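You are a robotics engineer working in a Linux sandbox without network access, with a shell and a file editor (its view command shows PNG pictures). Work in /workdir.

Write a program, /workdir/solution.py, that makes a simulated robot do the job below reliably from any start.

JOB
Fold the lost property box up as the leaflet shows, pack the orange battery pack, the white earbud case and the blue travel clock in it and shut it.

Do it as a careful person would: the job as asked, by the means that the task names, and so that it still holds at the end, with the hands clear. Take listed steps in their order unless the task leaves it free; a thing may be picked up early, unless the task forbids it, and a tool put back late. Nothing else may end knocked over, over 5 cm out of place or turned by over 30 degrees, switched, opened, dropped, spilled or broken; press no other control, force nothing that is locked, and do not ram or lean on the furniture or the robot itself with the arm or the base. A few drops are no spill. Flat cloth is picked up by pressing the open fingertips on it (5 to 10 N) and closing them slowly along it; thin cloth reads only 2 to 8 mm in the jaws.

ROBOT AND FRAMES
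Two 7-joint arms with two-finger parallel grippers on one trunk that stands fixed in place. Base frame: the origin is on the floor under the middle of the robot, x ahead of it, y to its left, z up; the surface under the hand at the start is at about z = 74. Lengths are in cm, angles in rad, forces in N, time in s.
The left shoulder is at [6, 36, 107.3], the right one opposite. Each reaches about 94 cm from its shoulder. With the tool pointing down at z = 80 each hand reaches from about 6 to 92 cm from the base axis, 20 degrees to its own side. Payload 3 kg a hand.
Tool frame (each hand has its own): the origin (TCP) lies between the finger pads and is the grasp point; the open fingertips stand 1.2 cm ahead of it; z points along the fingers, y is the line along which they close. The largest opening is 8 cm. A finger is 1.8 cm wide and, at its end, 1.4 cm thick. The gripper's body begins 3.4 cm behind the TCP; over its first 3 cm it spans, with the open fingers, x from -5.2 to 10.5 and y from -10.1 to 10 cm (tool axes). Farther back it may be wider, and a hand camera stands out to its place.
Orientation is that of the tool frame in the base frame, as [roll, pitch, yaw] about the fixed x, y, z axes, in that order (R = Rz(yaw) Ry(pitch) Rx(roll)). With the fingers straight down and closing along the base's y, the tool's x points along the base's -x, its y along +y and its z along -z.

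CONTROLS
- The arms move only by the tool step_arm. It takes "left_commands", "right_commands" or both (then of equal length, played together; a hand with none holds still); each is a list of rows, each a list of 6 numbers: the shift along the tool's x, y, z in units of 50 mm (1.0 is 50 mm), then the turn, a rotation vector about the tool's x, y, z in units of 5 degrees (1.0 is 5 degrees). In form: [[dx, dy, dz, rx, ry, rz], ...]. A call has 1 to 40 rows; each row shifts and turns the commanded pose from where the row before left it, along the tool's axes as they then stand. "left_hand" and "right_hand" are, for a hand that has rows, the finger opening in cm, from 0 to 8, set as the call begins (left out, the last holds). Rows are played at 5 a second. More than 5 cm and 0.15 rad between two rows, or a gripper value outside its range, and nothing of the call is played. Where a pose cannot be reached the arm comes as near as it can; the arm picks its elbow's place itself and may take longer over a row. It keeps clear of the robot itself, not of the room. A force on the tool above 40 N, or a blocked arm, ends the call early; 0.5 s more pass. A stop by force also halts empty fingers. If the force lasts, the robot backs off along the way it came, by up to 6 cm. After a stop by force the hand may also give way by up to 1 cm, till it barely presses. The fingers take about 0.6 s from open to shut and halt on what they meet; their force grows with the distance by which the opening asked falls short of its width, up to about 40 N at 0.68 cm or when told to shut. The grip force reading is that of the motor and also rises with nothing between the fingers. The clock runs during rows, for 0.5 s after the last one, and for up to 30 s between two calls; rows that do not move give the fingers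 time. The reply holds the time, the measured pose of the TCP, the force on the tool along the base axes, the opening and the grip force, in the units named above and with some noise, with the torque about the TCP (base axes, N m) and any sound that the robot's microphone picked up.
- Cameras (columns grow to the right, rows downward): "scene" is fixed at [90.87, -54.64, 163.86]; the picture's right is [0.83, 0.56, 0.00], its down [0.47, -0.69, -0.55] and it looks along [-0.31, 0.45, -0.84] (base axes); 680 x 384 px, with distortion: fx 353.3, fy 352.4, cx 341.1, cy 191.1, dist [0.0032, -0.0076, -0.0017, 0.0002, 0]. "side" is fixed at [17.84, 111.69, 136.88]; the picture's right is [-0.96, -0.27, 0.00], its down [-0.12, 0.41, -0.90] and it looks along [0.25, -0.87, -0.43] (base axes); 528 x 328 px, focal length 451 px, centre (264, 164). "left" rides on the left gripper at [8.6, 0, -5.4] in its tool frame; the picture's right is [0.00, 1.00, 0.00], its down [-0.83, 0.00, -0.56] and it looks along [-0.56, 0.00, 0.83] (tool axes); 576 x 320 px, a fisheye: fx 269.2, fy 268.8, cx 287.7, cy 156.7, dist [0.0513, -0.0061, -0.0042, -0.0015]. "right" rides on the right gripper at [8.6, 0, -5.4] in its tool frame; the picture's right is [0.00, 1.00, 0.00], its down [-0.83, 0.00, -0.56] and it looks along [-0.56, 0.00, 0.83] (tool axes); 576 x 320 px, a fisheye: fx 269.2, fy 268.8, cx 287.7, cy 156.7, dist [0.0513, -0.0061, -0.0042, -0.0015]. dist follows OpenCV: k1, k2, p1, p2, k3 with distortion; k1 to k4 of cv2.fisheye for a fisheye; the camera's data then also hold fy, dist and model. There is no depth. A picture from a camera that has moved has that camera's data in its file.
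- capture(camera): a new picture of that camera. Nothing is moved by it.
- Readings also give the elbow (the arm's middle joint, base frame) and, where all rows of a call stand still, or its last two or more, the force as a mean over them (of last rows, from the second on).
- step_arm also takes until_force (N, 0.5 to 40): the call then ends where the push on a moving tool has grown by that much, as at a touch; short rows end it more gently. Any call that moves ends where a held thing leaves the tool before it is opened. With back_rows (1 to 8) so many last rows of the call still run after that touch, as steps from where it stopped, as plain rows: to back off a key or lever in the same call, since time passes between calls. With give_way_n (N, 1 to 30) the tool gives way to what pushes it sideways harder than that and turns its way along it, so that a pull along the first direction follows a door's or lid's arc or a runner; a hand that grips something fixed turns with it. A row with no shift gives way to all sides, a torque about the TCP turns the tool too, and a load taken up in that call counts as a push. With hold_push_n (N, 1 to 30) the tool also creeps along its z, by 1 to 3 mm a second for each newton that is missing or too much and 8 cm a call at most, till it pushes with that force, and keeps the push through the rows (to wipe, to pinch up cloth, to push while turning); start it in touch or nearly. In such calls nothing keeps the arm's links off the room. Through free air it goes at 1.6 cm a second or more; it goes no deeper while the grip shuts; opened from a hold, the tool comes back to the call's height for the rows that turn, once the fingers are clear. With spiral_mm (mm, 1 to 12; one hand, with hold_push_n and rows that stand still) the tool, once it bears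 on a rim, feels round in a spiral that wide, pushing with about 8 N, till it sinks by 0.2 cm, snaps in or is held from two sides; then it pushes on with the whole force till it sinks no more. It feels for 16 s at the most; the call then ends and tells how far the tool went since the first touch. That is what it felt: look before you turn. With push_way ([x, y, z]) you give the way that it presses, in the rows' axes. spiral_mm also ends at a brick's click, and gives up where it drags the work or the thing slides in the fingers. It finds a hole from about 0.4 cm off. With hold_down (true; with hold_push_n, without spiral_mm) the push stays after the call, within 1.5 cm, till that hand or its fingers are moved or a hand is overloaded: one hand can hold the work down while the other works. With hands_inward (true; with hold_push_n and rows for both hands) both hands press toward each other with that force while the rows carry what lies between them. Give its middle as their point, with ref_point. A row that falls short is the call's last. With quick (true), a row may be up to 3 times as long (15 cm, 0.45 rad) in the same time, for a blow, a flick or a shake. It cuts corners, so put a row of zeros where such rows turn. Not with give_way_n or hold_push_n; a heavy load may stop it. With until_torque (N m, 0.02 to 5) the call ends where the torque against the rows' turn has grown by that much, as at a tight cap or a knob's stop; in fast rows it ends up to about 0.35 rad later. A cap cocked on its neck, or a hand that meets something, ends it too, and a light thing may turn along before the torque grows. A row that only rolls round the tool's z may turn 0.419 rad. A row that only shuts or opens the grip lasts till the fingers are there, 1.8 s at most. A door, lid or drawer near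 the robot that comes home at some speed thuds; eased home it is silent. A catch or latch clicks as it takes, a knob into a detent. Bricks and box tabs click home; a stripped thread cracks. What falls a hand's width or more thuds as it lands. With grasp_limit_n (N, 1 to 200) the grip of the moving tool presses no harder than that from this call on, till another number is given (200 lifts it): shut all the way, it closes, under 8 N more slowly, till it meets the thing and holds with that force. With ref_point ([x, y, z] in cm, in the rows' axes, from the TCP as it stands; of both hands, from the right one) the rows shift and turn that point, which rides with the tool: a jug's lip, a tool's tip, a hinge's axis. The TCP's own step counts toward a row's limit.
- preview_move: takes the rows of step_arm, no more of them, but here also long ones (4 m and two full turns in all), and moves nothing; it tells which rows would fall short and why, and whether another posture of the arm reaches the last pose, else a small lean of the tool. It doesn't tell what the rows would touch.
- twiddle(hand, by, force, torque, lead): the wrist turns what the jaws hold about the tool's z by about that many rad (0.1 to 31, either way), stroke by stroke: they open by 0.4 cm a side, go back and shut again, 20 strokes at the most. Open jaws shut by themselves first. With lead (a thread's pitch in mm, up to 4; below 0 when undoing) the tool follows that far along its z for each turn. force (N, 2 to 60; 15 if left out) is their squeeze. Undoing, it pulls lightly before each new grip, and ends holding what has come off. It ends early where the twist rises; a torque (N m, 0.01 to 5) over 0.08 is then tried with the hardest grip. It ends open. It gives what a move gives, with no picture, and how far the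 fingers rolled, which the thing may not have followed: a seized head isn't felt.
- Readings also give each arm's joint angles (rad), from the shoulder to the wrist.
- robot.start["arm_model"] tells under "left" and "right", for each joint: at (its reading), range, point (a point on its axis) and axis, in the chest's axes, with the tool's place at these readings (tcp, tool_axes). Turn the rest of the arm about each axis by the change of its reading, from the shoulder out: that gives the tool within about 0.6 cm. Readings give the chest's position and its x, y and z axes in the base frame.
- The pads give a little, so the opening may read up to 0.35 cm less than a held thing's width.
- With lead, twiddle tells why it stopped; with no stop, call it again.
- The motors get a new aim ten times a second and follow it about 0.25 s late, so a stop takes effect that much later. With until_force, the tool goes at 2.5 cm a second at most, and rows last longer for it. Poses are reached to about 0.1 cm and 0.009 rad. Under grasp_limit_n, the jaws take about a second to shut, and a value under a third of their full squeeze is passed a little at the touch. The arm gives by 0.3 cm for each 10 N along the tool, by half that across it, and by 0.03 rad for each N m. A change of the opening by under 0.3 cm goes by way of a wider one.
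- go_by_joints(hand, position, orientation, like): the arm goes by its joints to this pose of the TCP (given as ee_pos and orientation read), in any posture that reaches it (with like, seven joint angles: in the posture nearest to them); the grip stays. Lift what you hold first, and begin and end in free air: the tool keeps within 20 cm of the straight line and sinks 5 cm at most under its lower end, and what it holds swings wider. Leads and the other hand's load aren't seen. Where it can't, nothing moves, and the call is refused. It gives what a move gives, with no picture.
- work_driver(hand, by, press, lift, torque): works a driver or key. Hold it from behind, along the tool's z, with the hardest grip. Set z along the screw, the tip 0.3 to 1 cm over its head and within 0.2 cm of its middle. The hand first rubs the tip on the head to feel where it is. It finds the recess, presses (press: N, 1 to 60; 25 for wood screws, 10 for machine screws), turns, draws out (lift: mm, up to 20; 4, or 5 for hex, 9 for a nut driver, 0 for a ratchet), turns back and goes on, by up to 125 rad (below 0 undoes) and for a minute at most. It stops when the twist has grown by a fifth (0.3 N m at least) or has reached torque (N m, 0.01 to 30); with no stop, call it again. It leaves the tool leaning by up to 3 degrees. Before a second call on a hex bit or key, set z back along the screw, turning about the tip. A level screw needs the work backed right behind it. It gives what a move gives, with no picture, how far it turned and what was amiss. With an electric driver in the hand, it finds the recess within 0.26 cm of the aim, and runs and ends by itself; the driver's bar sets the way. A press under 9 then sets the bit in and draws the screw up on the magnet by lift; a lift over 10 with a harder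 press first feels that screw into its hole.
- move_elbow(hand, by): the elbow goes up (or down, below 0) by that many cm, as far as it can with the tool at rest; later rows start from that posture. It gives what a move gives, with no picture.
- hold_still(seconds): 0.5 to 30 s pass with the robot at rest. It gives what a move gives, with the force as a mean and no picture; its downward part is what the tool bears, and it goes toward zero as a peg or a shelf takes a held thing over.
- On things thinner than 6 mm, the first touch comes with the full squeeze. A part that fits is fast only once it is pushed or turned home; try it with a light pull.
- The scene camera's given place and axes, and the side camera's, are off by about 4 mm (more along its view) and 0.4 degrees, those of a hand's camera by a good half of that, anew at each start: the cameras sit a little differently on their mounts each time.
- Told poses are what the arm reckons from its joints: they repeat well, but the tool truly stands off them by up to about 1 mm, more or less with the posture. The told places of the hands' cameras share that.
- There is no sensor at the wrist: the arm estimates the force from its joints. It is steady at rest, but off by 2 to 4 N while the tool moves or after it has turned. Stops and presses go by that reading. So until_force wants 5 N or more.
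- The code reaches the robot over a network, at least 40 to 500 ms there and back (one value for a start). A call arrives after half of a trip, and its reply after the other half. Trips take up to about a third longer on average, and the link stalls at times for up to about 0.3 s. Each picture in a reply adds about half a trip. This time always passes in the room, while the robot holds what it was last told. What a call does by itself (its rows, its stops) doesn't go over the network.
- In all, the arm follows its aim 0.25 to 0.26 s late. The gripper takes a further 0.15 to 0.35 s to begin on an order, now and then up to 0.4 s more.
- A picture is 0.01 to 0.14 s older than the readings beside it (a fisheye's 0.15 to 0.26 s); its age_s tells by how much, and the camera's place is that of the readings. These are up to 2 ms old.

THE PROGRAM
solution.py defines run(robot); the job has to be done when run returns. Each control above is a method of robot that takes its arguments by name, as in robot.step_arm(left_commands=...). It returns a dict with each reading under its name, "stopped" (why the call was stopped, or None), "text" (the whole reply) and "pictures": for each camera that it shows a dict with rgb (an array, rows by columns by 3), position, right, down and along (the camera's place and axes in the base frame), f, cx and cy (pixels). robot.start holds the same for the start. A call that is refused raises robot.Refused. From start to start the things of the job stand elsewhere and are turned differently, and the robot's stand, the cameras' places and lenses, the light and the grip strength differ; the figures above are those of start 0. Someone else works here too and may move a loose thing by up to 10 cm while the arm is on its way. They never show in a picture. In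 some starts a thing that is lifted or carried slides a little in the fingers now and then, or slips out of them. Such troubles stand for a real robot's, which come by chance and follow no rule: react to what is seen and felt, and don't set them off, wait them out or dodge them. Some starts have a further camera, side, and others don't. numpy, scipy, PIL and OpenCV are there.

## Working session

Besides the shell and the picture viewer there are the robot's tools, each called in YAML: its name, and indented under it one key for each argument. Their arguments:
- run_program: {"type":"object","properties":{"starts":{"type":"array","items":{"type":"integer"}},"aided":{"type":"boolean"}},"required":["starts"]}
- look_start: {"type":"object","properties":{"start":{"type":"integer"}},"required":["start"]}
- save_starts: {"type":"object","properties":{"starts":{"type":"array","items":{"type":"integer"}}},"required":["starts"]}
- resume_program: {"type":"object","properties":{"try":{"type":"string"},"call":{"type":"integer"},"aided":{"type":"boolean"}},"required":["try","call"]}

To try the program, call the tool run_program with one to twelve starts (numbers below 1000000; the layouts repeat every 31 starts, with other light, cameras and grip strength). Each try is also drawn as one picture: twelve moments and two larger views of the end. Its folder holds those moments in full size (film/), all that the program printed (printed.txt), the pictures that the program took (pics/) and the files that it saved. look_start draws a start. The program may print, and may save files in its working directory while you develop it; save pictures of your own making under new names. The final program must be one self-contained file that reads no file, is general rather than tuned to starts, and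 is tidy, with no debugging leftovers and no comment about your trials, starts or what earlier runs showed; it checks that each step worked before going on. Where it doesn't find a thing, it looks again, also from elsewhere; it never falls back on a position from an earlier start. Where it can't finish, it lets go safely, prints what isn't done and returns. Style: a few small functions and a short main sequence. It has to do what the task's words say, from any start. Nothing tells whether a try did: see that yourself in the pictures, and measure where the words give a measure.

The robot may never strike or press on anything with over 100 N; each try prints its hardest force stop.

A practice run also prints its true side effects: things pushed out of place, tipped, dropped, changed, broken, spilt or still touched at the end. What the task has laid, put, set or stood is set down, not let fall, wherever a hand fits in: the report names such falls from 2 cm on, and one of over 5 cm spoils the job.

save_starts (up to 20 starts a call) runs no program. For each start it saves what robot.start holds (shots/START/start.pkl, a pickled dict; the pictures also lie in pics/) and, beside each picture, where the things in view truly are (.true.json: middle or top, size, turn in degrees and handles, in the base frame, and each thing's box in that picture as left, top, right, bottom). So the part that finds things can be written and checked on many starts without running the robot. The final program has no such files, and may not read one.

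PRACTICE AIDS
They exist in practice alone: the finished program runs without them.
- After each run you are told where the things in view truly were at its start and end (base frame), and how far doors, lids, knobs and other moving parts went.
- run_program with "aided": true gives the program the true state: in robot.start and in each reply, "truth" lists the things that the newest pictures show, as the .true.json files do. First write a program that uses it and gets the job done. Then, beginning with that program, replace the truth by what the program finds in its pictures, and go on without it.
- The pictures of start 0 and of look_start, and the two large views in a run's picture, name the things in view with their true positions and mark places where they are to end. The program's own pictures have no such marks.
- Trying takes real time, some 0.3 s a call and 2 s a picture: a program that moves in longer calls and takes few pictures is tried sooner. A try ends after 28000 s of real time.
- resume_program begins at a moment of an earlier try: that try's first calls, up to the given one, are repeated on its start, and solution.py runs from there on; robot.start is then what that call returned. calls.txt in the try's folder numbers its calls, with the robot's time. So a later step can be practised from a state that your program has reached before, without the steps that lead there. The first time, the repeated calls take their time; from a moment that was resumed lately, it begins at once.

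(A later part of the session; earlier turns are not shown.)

resume_program:
  try: "034_start0"
  call: 218
  aided: true

```text
start 0: the program ran to its end; ended at 1137 s after 319 calls; force stops 0; side effects: none; picture: runs/035_start0/film.png
truly, at the start (base frame, cm): lost property box middle [49.7, 7.9, 74.1], turned -168.0 degrees; orange battery pack middle [46.3, -35.9, 75.0], turned 118.0 degrees; lost property box inside top [49.7, 7.7, 74.2], turned -168.0 degrees; white earbud case middle [62.0, -49.9, 75.1], turned -145.0 degrees; blue travel clock middle [64.1, 34.8, 74.9], turned 67.0 degrees; lost property box front wall middle [47.4, 18.7, 74.1], turned to -0.0 degrees (shut 90.0, open 0.0); lost property box wall top middle [46.8, 21.5, 74.1], turned to -0.0 degrees (shut 90.0, open 0.0); lost property box inner wall middle [46.2, 24.2, 74.1], turned to -0.0 degrees (shut 90.0, open 0.0); lost property box left front ear middle [59.3, 21.3, 74.1], turned to -0.0 degrees (shut 90.0, open 0.0); lost property box right front ear middle [35.5, 16.2, 74.1], turned to -0.0 degrees (shut 90.0, open 0.0); lost property box left side middle [61.6, 10.4, 74.1], turned to 0.0 degrees (shut 90.0, open 0.0); lost property box right side middle [37.8, 5.3, 74.1], turned to 0.0 degrees (shut 90.0, open 0.0); lost property box lid flap middle [56.4, -23.5, 74.1], turned to 0.0 degrees (shut 90.0, open 0.0); lost property box back wall middle [52.0, -3.0, 74.1], turned to -0.0 degrees (shut 90.0, open 0.0); lost property box left back ear middle [63.9, -0.3, 74.1], turned to 0.0 degrees (shut 90.0, open 0.0); lost property box right back ear middle [40.1, -5.5, 74.1], turned to 0.0 degrees (shut 90.0, open 0.0)
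truly, at the end (base frame, cm): lost property box middle [49.1, 16.8, 74.1], turned -178.0 degrees; orange battery pack middle [49.3, 13.7, 75.2], turned -178.0 degrees; lost property box inside top [49.1, 16.7, 74.2], turned -178.0 degrees; white earbud case middle [53.5, 19.1, 75.3], turned -179.0 degrees; blue travel clock middle [44.5, 18.8, 75.1], turned 92.0 degrees; lost property box wall top middle [48.8, 25.1, 79.3], turned to 86.2 degrees (shut 90.0, open 0.0); lost property box front wall middle [48.8, 25.3, 76.7], turned to 89.5 degrees (shut 90.0, open 0.0); lost property box lid flap middle [48.8, 24.4, 77.1], turned to 87.5 degrees (shut 90.0, open 0.0); lost property box back wall middle [49.4, 8.2, 76.7], turned to 87.7 degrees (shut 90.0, open 0.0); lost property box inner wall middle [48.8, 24.8, 76.8], turned to 93.0 degrees (shut 90.0, open 0.0); lost property box left front ear middle [55.5, 25.3, 76.7], turned to 89.6 degrees (shut 90.0, open 0.0); lost property box left back ear middle [56.2, 8.8, 76.7], turned to 89.5 degrees (shut 90.0, open 0.0); lost property box right front ear middle [42.1, 24.8, 76.7], turned to 89.6 degrees (shut 90.0, open 0.0); lost property box right back ear middle [42.5, 8.3, 76.7], turned to 89.5 degrees (shut 90.0, open 0.0); lost property box lid middle [49.1, 16.2, 79.3], turned to 92.3 degrees (shut 90.0, open 0.0); lost property box left lid wing middle [58.2, 16.9, 77.2], turned to 94.4 degrees (shut 90.0, open 0.0)
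truly, parts that move: lost property box front wall turns from 90 (shut) to 0 (open) degrees: -0 at the start, -0 to 90.6 on the way, 89.5 at the end; lost property box wall top turns from 90 (shut) to 0 (open) degrees: -0 at the start, -0 to 99.4 on the way, 86.2 at the end; lost property box inner wall turns from 90 (shut) to 0 (open) degrees: -0 at the start, -0 to 96.6 on the way, 93 at the end; lost property box left front ear turns from 90 (shut) to 0 (open) degrees: -0 at the start, -54.7 to 143.2 on the way, 89.6 at the end; lost property box right front ear turns from 90 (shut) to 0 (open) degrees: -0 at the start, -50.8 to 141.1 on the way, 89.6 at the end; lost property box left side turns from 90 (shut) to 0 (open) degrees: 0 at the start, -0.1 to 156.4 on the way, 89.5 at the end; lost property box right side turns from 90 (shut) to 0 (open) degrees: 0 at the start, 0 to 157 on the way, 89.3 at the end; lost property box lid flap turns from 90 (shut) to 0 (open) degrees: 0 at the start, -15.3 to 119.4 on the way, 87.5 at the end
e front wall over: stopped in row 5 (left hand): the held thing left the tool; the commanded pose is now the measured one
[258] fold_front box=[45.  -0.6],88 err=[ 0.27 -0.  ],-0.8 FW=90 WT=85 IW=95 NS=90 NBE=92 NFE=90 FS=90 FBE=92 FFE=90
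   front wall: seen 96.0 true 89.5
[272] fold_back/slide_box box=[44.4 20. ],90 err=[-0.05  0.04],-0.0
  !![281] fold_back/act/raise_back_wall: the left forearm leant on something, up to 5 N
  !![282] fold_back/act/raise_back_wall: the left forearm leant on something, up to 6 N
  !![283] fold_back/act/raise_back_wall: the left forearm leant on something, up to 6 N
[301] fold_back box=[44.4 20. ],90 err=[-0.04  0.05],0.2 BW=35 lid=5 flap=69
   flap: seen 96.0 true 68.9
lift the far wing: the right hand fell short by 0.9 cm
[323] fold_wings box=[44.6 20. ],90 err=[-0.06 -0.02],0.4 BW=0 lid=2 FW=8
fold the near wing: the left hand fell short by 1.2 cm
[346] fold_wings box=[44.5 19.9],91 err=[-0.    0.03],-0.1 NW=93
[363] fold_wings box=[44.6 19.8],90 err=[0.02 0.03],0.4 NW=90 FW=95
[376] pack/slide_box box=[45.8  2. ],90 err=[-0.08 -0.02],0.5
[381] white at [ 61.92 -49.93],36 err=[-0.08 -0.03],1
  !![386] pack/move_thing: stopped in row 13 (right hand): the held thing left the tool; the commanded pose is now the measured one
pack the white earbud case: stopped in row 13 (right hand): the held thing left the tool; the commanded pose is now the measured one
[398] pack box=[45.8  2. ],90 err=[-0.06 -0.04],0.5
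   white packed: seen False true False [ 14.81 -47.     1.1 ]
[407] white at [ 60.95 -44.97],34 err=[-0.05 -0.07],1
pack the white earbud case: the white earbud case is not gripped across its width
[422] pack box=[45.8  2. ],90 err=[-0.05 -0.05],0.4
   white packed: seen False true False [ 17.37 -41.67   1.1 ]
[431] white at [ 63.37 -39.66],34 err=[-0.03 -0.06],1
[446] pack box=[45.8  2. ],90 err=[-0.04 -0.04],0.5
   white packed: seen True true True [4.55 1.8  1.3 ]
[451] blue  at [64.2 45. ],90 err=[0. 0.],0
[466] pack box=[45.8  2. ],90 err=[-0.07 -0.05],0.5
   blue  packed: seen True true True [-4.52  1.79  1.1 ]
[471] orang at [ 45.7 -48.2],180 err=[-0.1 -0.3],0
[486] pack box=[45.8  2. ],90 err=[-0.1  -0.04],0.4
   orang packed: seen True true True [ 0.17 -3.56  1.2 ]
[499] shut/slide_box box=[48.9 17. ],90 err=[-0.01 -0.02],0.2
[526] shut box=[49.1 16.8],92 err=[ 0.13 -0.03],-0.2 BW=88 lid=89 flap=90
[537] shut box=[49.1 16.8],92 err=[ 0.11 -0.02],0.1 lid=92 flap=88 NBE=90 FBE=90
The box is folded, packed and shut.
```

```bash
cd /workdir; head -12 runs/035_start0/printed.txt | cut -c1-220; python3 dev/lg.py 035 236 252; python3 dev/lg.py 035 275 284;  python3 dev/lg.py 035 304 311; python3 dev/lg.py 035 382 389; python3 dev/lg.py 035 408 412
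```

```text
  !![245] fold_front/act/roll_inner_wall: stopped in row 5 (left hand): the held thing left the tool; the commanded pose is now the measured one
roll the front wall over: stopped in row 5 (left hand): the held thing left the tool; the commanded pose is now the measured one
[258] fold_front box=[45.  -0.6],88 err=[ 0.27 -0.  ],-0.8 FW=90 WT=85 IW=95 NS=90 NBE=92 NFE=90 FS=90 FBE=92 FFE=90
   front wall: seen 96.0 true 89.5
[272] fold_back/slide_box box=[44.4 20. ],90 err=[-0.05  0.04],-0.0
  !![281] fold_back/act/raise_back_wall: the left forearm leant on something, up to 5 N
  !![282] fold_back/act/raise_back_wall: the left forearm leant on something, up to 6 N
  !![283] fold_back/act/raise_back_wall: the left forearm leant on something, up to 6 N
[301] fold_back box=[44.4 20. ],90 err=[-0.04  0.05],0.2 BW=35 lid=5 flap=69
   flap: seen 96.0 true 68.9
lift the far wing: the right hand fell short by 0.9 cm
[323] fold_wings box=[44.6 20. ],90 err=[-0.06 -0.02],0.4 BW=0 lid=2 FW=8
236 roll_inner_wal l[-0.86  6.48  5.2 ] F[-2  3  0] w=5.64 FW=90 WT=59 IW=16 BW=-0 lid=0 flap=0 NS=85 NW=0 NBE=92 NFE=95 FS=90 FW=1 FBE=92 FFE=90 B=[44.9 -0.7],88 
237 roll_inner_wal l[-0.93  6.26  4.55] F[-2  3  0] w=5.64 WT=76 IW=14 NS=88 B=[44.9 -0.7],88 
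238 roll_inner_wal l[-0.92  6.34  3.71] F[-2  2  1] w=5.13 FW=89 WT=91 NS=89 NFE=91 B=[44.9 -0.6],88 
239 roll_inner_wal l[-0.96  6.58  2.95] F[-2  1  1] w=4.65 WT=99 IW=20 B=[45.  -0.6],88 
240 roll_inner_wal l[-1.    6.73  2.51] F[-2  0  2] w=4.05 IW=30 B=[45.  -0.6],88 
241 roll_inner_wal l[-1.13  7.06  1.92] F[-2 -2  2] w=3.36 IW=43 NFE=90 B=[45.  -0.5],87 
242 roll_inner_wal l[-1.16  7.38  1.95] F[-2 -2  0] w=2.52 IW=52 B=[45.  -0.5],87 
243 roll_inner_wal l[-1.09  7.72  1.87] F[-2 -2  0] w=2.16 WT=88 IW=72 B=[45.  -0.5],87 
244 roll_inner_wal l[-1.12  7.91  1.91] F[-2 -3 -1] w=1.2 WT=82 IW=89 B=[45.  -0.4],87 
245 roll_inner_wal l[-0.93  8.38  1.87] F[-2  0 -1] w=1.14 IW=97 B=[44.9 -0.7],88 stopped in row 5 (left hand): the held t
246 back_off l[-0.91  8.23  1.87] F[-2  1 -1] w=2.49 WT=84 IW=95 B=[44.9 -0.6],88 
247 back_off l[-1.    8.4   6.91] F[-2  0 -3] w=2.49  
248 back_off l[-1.05  8.38 13.73] F[-2 -1 -1] w=2.49  
249 back_off r[ 9.59 -5.8   3.23] F[3 1 5] w=2.46  
250 back_off r[ 9.62 -7.67  7.92] F[2 0 6] w=2.46  
251 back_off r[ 9.67 -7.67 13.84] F[3 2 5] w=2.46  
252 look l[-1.05  8.27 13.82] F[-3  0 -1] w=2.49 r[ 9.66 -7.67 13.93] F[4 3 3] w=2.46  
275 pinch l[-0.05  8.26  3.01] F[-2  0  0] w=0.63 FW=90 WT=86 IW=94 BW=0 lid=-0 flap=0 NS=90 NW=0 NBE=92 NFE=90 FS=90 FW=1 FBE=92 FFE=90 B=[44.4 20. ],90 
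276 scoop r[  6.01 -38.1    2.2 ] F[2 0 5] w=0.0  
277 scoop l[-0.82  8.27  5.8 ] F[-2  0 -2] w=0.63  
278 scoop r[  6.57 -34.27   2.23] F[ 4 -3  7] w=0.0  
279 scoop l[-0.02  8.2   3.01] F[-2  0  0] w=0.63 lid=5 B=[44.4 20.1],90 
280 raise_back_wal r[  5.85 -10.69  22.88] F[1 1 4] w=0.0 BW=71 lid=20 flap=2 B=[44.4 20.1],90 
281 raise_back_wal r[ 5.84 -1.76 21.34] F[ 8 -4  6] w=0.0 BW=90 lid=25 flap=-15 B=[44.6 20.1],92 
282 raise_back_wal l[0.   8.23 3.07] F[1 1 0] w=0.63 r[ 5.77 -1.63 21.33] F[ 4 -2  7] w=0.0  
283 raise_back_wal r[  5.66 -29.86  11.69] F[3 1 7] w=0.0 lid=9 flap=-2 B=[44.4 20. ],90 
284 raise_back_wal r[  5.68 -38.92  25.42] F[2 1 5] w=0.0 BW=35 B=[44.4 20. ],90 
304 pinch l[0.01 8.27 3.05] F[-1  0  0] w=0.63 FW=90 WT=86 IW=94 BW=0 lid=5 flap=69 NS=90 NW=0 NBE=92 NFE=90 FS=90 FW=1 FBE=92 FFE=90 B=[44.4 20. ],90 
305 hold_down r[ 11.58 -23.29   9.02] F[0 1 7] w=0.0  
306 hold_down r[ 11.47 -23.45   1.01] F[-1  2  6] w=0.0 lid=2 B=[44.4 20. ],90 
307 hold_down r[ 11.57 -23.38   0.36] F[-4 -4 23] w=0.0 lid=-0 FW=-0 B=[44.4 20. ],90 
308 start_far_wing l[1.87 8.24 8.34] F[-2  1  2] w=0.63 FW=36 B=[46.5 20.1],90 
309 start_far_wing l[1.86 8.23 8.34] F[-2  2  2] w=0.63 r[  9.56 -23.45   0.36] F[-5 -5 25] w=0.0  
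310 start_far_wing l[0.01 8.19 3.08] F[-2  5  2] w=0.63 FW=-0 B=[44.5 20.1],90 
311 ease_up r[ 11.28 -23.32   1.96] F[2 1 4] w=0.0 lid=2 FW=8 B=[44.6 20. ],90 
382 pick r[ 16.21 -51.91   3.17] F[2 1 3] w=7.59 FW=90 WT=86 IW=94 BW=1 lid=3 flap=68 NS=89 NW=90 NBE=92 NFE=90 FS=90 FW=94 FBE=92 FFE=90 B=[45.8  2. ],90 
383 pick r[ 16.14 -51.95   0.37] F[ 2  1 -2] w=7.59  
384 pick r[ 16.14 -51.95   0.38] F[ 3  2 -1] w=4.38  
385 move_thing r[ 16.1  -51.92   2.3 ] F[ 0 -1 -2] w=4.38  
386 move_thing r[ 13.35 -39.23   6.86] F[ 0  0 -1] w=0.96  stopped in row 13 (right hand): the held
387 back_off l[ 2.11 42.   23.94] F[-1  0 -2] w=8.01  
388 back_off l[ 2.14 41.97 28.9 ] F[-2 -1 -1] w=8.01  
389 back_off l[ 2.14 41.97 28.89] F[-2  0 -1] w=8.01  
408 pick r[ 15.13 -47.02   3.2 ] F[ 2 -2  1] w=7.59 FW=90 WT=86 IW=94 BW=1 lid=3 flap=68 NS=89 NW=90 NBE=92 NFE=90 FS=90 FW=94 FBE=92 FFE=90 B=[45.8  2. ],90 
409 pick r[ 15.15 -46.95   0.3 ] F[ 2  1 -3] w=7.59  
410 pick r[ 15.14 -46.95   0.3 ] F[ 2  2 -2] w=0.0  
411 back_off l[ 2.3  42.08 24.06] F[-2  2 -1] w=8.01  
412 back_off l[ 2.32 42.12 29.01] F[-2  0 -1] w=8.01  
```

View /workdir/runs/035_start0/film.png

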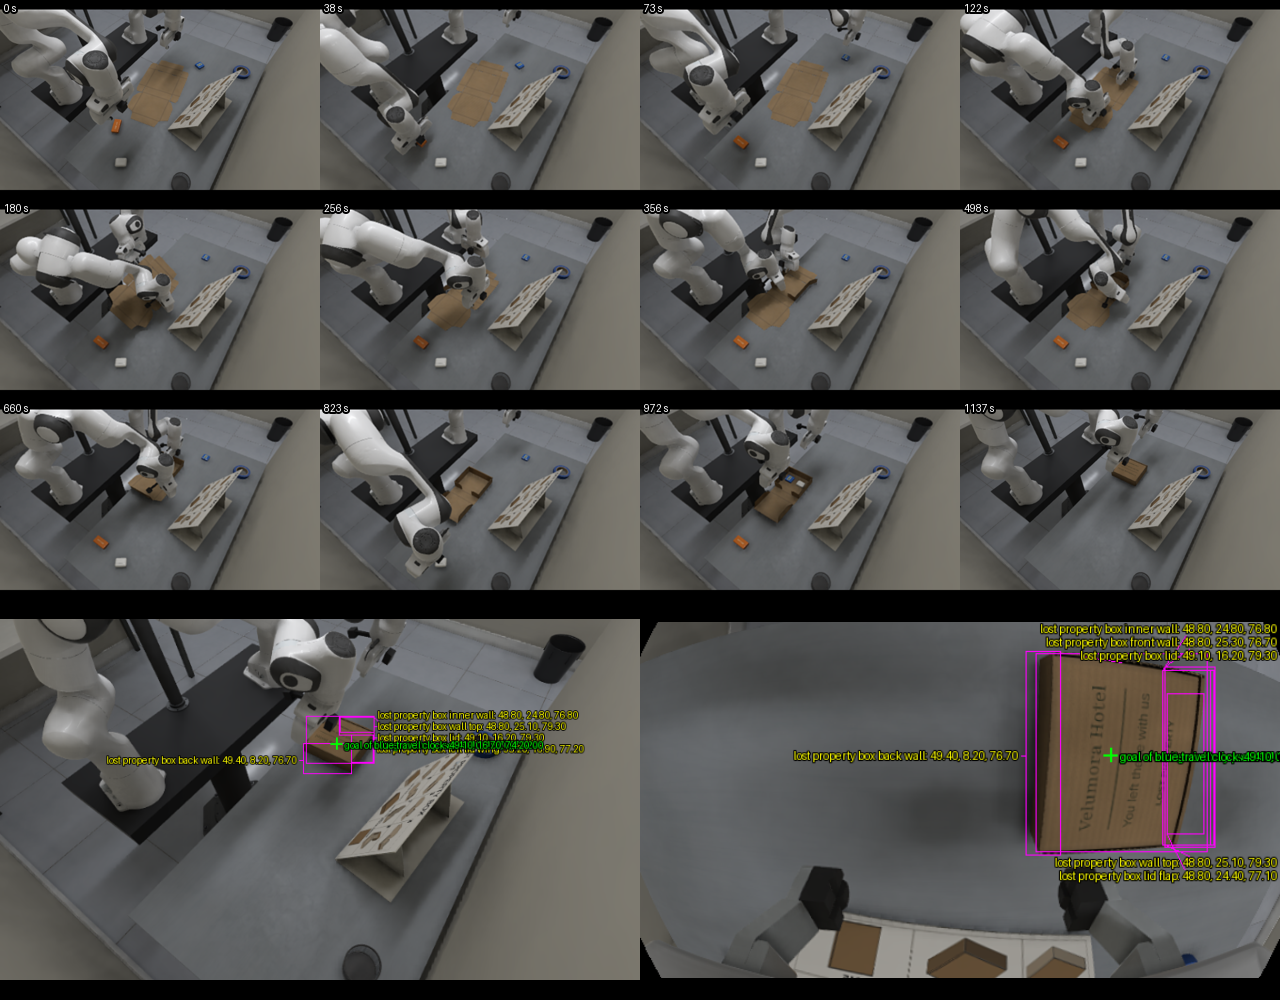

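```bash
cd /workdir; ls; ls runs | tail -5; wc -l src/*.py dev/*.py
```

```text
__pycache__
dev
pics
runs
shots
solution.py
src
start0
tmp
033_start56
033_start58
033_start60
034_start0
035_start0
   116 src/a_head.py
   128 src/b_arms.py
   325 src/c_see.py
   329 src/d_steps.py
   351 src/e_main.py
    25 dev/cam.py
   118 dev/dry.py
    41 dev/dryrun.py
    17 dev/e1.py
    25 dev/e1_front.py
     8 dev/e1_lid.py
   102 dev/hook.py
    17 dev/lg.py
   102 dev/lib0.py
    13 dev/mk.py
    19 dev/mont.py
    21 dev/off.py
    22 dev/search.py
    16 dev/sh.py
     9 dev/srch.py
   208 dev/steps.py
   129 dev/steps_old.py
  2141 total
```

```bash
cd /workdir; cat src/a_head.py src/b_arms.py
```

```text
"""Folds the lost property box as its leaflet shows, packs the three things and shuts it.

Lengths are in cm and angles in degrees. Places on the box are (u, v, h): u across it, away from
the robot; v along it, from the lid toward the front wall; h above the table. The hand on the
side of the front wall is the box's front hand, the other one its back hand.
"""
import math

import cv2
import numpy as np
from scipy.optimize import least_squares
from scipy.spatial.transform import Rotation

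X, Y, Z = np.eye(3)
HANDS = ('left', 'right')
SIDE = {'left': 1, 'right': -1}
TABLE = 74.0                    # height of the table top
REACH = 78.0                    # level distance from the shoulder that an upright hand reaches well
TIP = (0, 0, 1.2)               # middle of the fingertips, in the tool frame
TOE = (-0.9, 0, 1.2)            # their edge on the side away from the camera
CAMERA = np.array([8.6, 0, -5.4])

HALF_U, HALF_V, WALL, LID, WING = 9.6, 8.45, 5.2, 16.2, 4.5
WING_U, WING_V = 9.2, -23.45
THINGS = {                      # length, width, height
    'orange battery pack': (8.2, 4.2, 2.0),
    'white earbud case': (5.8, 4.4, 2.2),
    'blue travel clock': (5.2, 5.2, 1.8),
}


class Trouble(Exception):
    """A move or a look did not go as planned; the step may be tried again."""


class Unfinished(Exception):
    """A step could not be done."""


# ---------------------------------------------------------------- geometry

def vec(*values):
    return np.array(values, float)


def unit(v):
    return v / np.linalg.norm(v)


def sin(angle):
    return math.sin(math.radians(angle))


def cos(angle):
    return math.cos(math.radians(angle))


def tan(angle):
    return math.tan(math.radians(angle))


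def heading(v):
    return math.degrees(math.atan2(v[1], v[0]))


def wrap(angle, middle=0, period=360):
    return (angle - middle + period / 2) % period + middle - period / 2


def spin(axis, angle):
    return Rotation.from_rotvec(unit(axis) * math.radians(angle)).as_matrix()


def turned(pose, point, axis, angle):
    R = spin(axis, angle)
    return point + R @ (pose[0] - point), R @ pose[1]


def shoulder(hand):
    return vec(6, 36 * SIDE[hand], TABLE)


class Frame:
    """Axes (u, v, h) on the table. They are mirrored where v points to the robot's right."""

    def __init__(self, origin, course):
        self.origin, self.course = vec(origin[0], origin[1], TABLE), course
        v = vec(cos(course), sin(course), 0)
        self.mirror = 1 if v[1] > 0 else -1
        self.axes = np.column_stack([np.cross(v, Z) * self.mirror, v, Z])
        self.front, self.back = HANDS[::self.mirror]

    def point(self, u, v, h=0):
        return self.origin + self.axes @ vec(u, v, h)

    def place(self, local):
        return self.origin + np.asarray(local) @ self.axes.T

    def toward(self, other, share):
        return Frame(self.origin + (other.origin - self.origin) * share,
                     self.course + wrap(other.course - self.course) * share)

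    def near(self, other, distance, angle):
        return (np.linalg.norm(self.origin - other.origin) < distance
                and abs(wrap(self.course - other.course)) < angle)

    def pose(self, u, v, h, cam=180, lu=0, lv=0, at=TIP):
        """The tool's point `at` on (u, v, h), its camera toward `cam`, leaning by lu and lv."""
        z = -unit(self.axes @ vec(tan(lu), tan(lv), 1))
        x = self.axes @ vec(cos(cam), sin(cam), 0)
        x = unit(x - z * (x @ z))
        R = np.column_stack([x, np.cross(z, x), z])
        return self.point(u, v, h) - R @ (vec(*at) * vec(1, self.mirror, 1)), R


BASE = Frame((0, 0), 90)


# ---------------------------------------------------------------- moving the arms

def split(hand, R):
    """An orientation as a lean and a heading within the range of that hand's wrist."""
    axis = np.cross(-Z, R[:, 2])
    lean = axis * math.acos(min(1.0, -R[2, 2])) / max(np.linalg.norm(axis), 1e-9)
    return lean, wrap(heading(Rotation.from_rotvec(-lean).apply(R[:, 0])), 180 - 45 * SIDE[hand])


def between(hand, a, b, share):
    (lean_a, head_a), (lean_b, head_b) = split(hand, a[1]), split(hand, b[1])
    lean = Rotation.from_rotvec(lean_a + (lean_b - lean_a) * share).as_matrix()
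    return a[0] + (b[0] - a[0]) * share, lean @ spin(Z, head_a + (head_b - head_a) * share) @ np.diag([1., -1, -1])


def rows_of(start, path):
    rows = []
    for (p, R), (q, S) in zip([start] + path, path):
        turn = Rotation.from_matrix(R.T @ S).as_rotvec(degrees=True)
        rows.append(np.r_[R.T @ (q - p) / 5, turn / 5].tolist())
    return rows


class Arms:
    """Plays paths of tool poses, each a (position, rotation) pair, and checks that they arrive."""

    def __init__(self, robot):
        self.robot, self.readings, self.clicks = robot, robot.start, 0
        self.aim = {hand: self.pose(hand) for hand in HANDS}

    def pose(self, hand):
        R = Rotation.from_euler('xyz', self.readings[hand + '_orientation']).as_matrix()
        return vec(*self.readings[hand + '_ee_pos']), R

    def width(self, hand):
        return self.readings[hand + '_gripper_width']

    def call(self, name, **arguments):
        try:
            reply = getattr(self.robot, name)(**arguments)
        except self.robot.Refused as refusal:
            raise Trouble(f'{name} was refused: {refusal}') from None
        if 'left_ee_pos' in reply:
            self.readings = reply
        self.clicks += sum(line.count('click') for line in reply['text'].splitlines() if 'heard' in line)
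        return reply

    def wait(self, seconds):
        self.call('hold_still', seconds=seconds)

    def way(self, hand, *poses, step=3.0, turn=7.0):
        """Rows from the present aim through the poses, slowing down before each."""
        a, path = self.aim[hand], []
        for b in poses:
            (lean_a, head_a), (lean_b, head_b) = split(hand, a[1]), split(hand, b[1])
            angle = math.hypot(math.degrees(np.linalg.norm(lean_b - lean_a)), head_b - head_a)
            length = np.linalg.norm(b[0] - a[0])
            n = max(1, math.ceil(length / step), math.ceil(angle / turn))
            marks = list(range(1, n)) + ([n - 0.4, n - 0.1] if length / n > 1.2 else []) + [n]
            path += [between(hand, a, b, mark / n) for mark in marks]
            a = b
        return path

    def play(self, paths, grip=None, pressing=False, **options):
        """With `pressing`, the hands keep their aim beyond the place where they stand."""
        n = max(map(len, paths.values()))
        paths = {hand: path + path[-1:] * (n - len(path)) for hand, path in paths.items()}
        for first in range(0, n, 40):
            arguments = dict(options)
            for hand, path in paths.items():
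                arguments[hand + '_commands'] = rows_of(self.aim[hand], path[first:first + 40])
                if grip is not None:
                    arguments[hand + '_hand'] = float(min(grip, 8))
            trouble = self.call('step_arm', **arguments)['stopped']
            for hand, path in paths.items():
                self.aim[hand] = path[first:first + 40][-1]
                miss = np.linalg.norm(self.aim[hand][0] - self.pose(hand)[0])
                if miss > 0.9 and 'hold_push_n' not in options:
                    trouble = trouble or f'the {hand} hand fell short by {miss:.1f} cm'
            if trouble or not (pressing or first + 40 < n):
                self.aim.update({hand: self.pose(hand) for hand in (HANDS if trouble else paths)})
            if trouble:
                raise Trouble(trouble)

    def go(self, hand, *poses, grip=None, step=3.0, turn=7.0, **options):
        self.play({hand: self.way(hand, *poses, step=step, turn=turn)}, grip, **options)

    def both(self, poses, grip=None):
        self.play({hand: self.way(hand, *route) for hand, route in poses.items()}, grip)

    def grip(self, hand, opening, **options):
        self.play({hand: [self.aim[hand]] * 5}, opening, **options)
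        return self.width(hand)

    def shifted(self, hand, by):
        return self.aim[hand][0] + by, self.aim[hand][1]

    def raised(self, hand, height=10):
        return self.shifted(hand, Z * max(0, TABLE + height - self.aim[hand][0][2]))

    def press(self, hand, force, rows=4, **options):
        down = self.aim[hand][1].T @ -Z
        self.play({hand: [self.aim[hand]] * rows}, hold_push_n=force, push_way=down.tolist(), **options)

    def untwist(self, hand):
        """Undoes the twist that the upper arm gathers as it works, with the hand staying in place."""
        q = self.readings[hand + '_joint angles']
        if abs(q[2]) > 0.6:
            self.call('go_by_joints', hand=hand, position=list(self.readings[hand + '_ee_pos']),
                      orientation=list(self.readings[hand + '_orientation']), like=[q[0] + q[2], q[1], 0, q[3], 0, q[5], q[6]])
            self.aim[hand] = self.pose(hand)

    def aside(self, *hands):
        """Raises the hands and takes them out to their own sides."""
        self.both({hand: [self.raised(hand, 15), BASE.pose(48, 44 * SIDE[hand], 24)] for hand in hands})

    def back_off(self):
        """Lets go of any card and draws both hands out along their fingers."""
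        for hand in HANDS:
            for move in (lambda: self.grip(hand, max(2.5, self.width(hand))),
                         lambda: self.go(hand, self.shifted(hand, -self.aim[hand][1][:, 2] * 5), step=1),
                         lambda: self.go(hand, self.raised(hand, 15))):
                try:
                    move()
                except Trouble as trouble:
                    print(f'while backing off: {trouble}')
```

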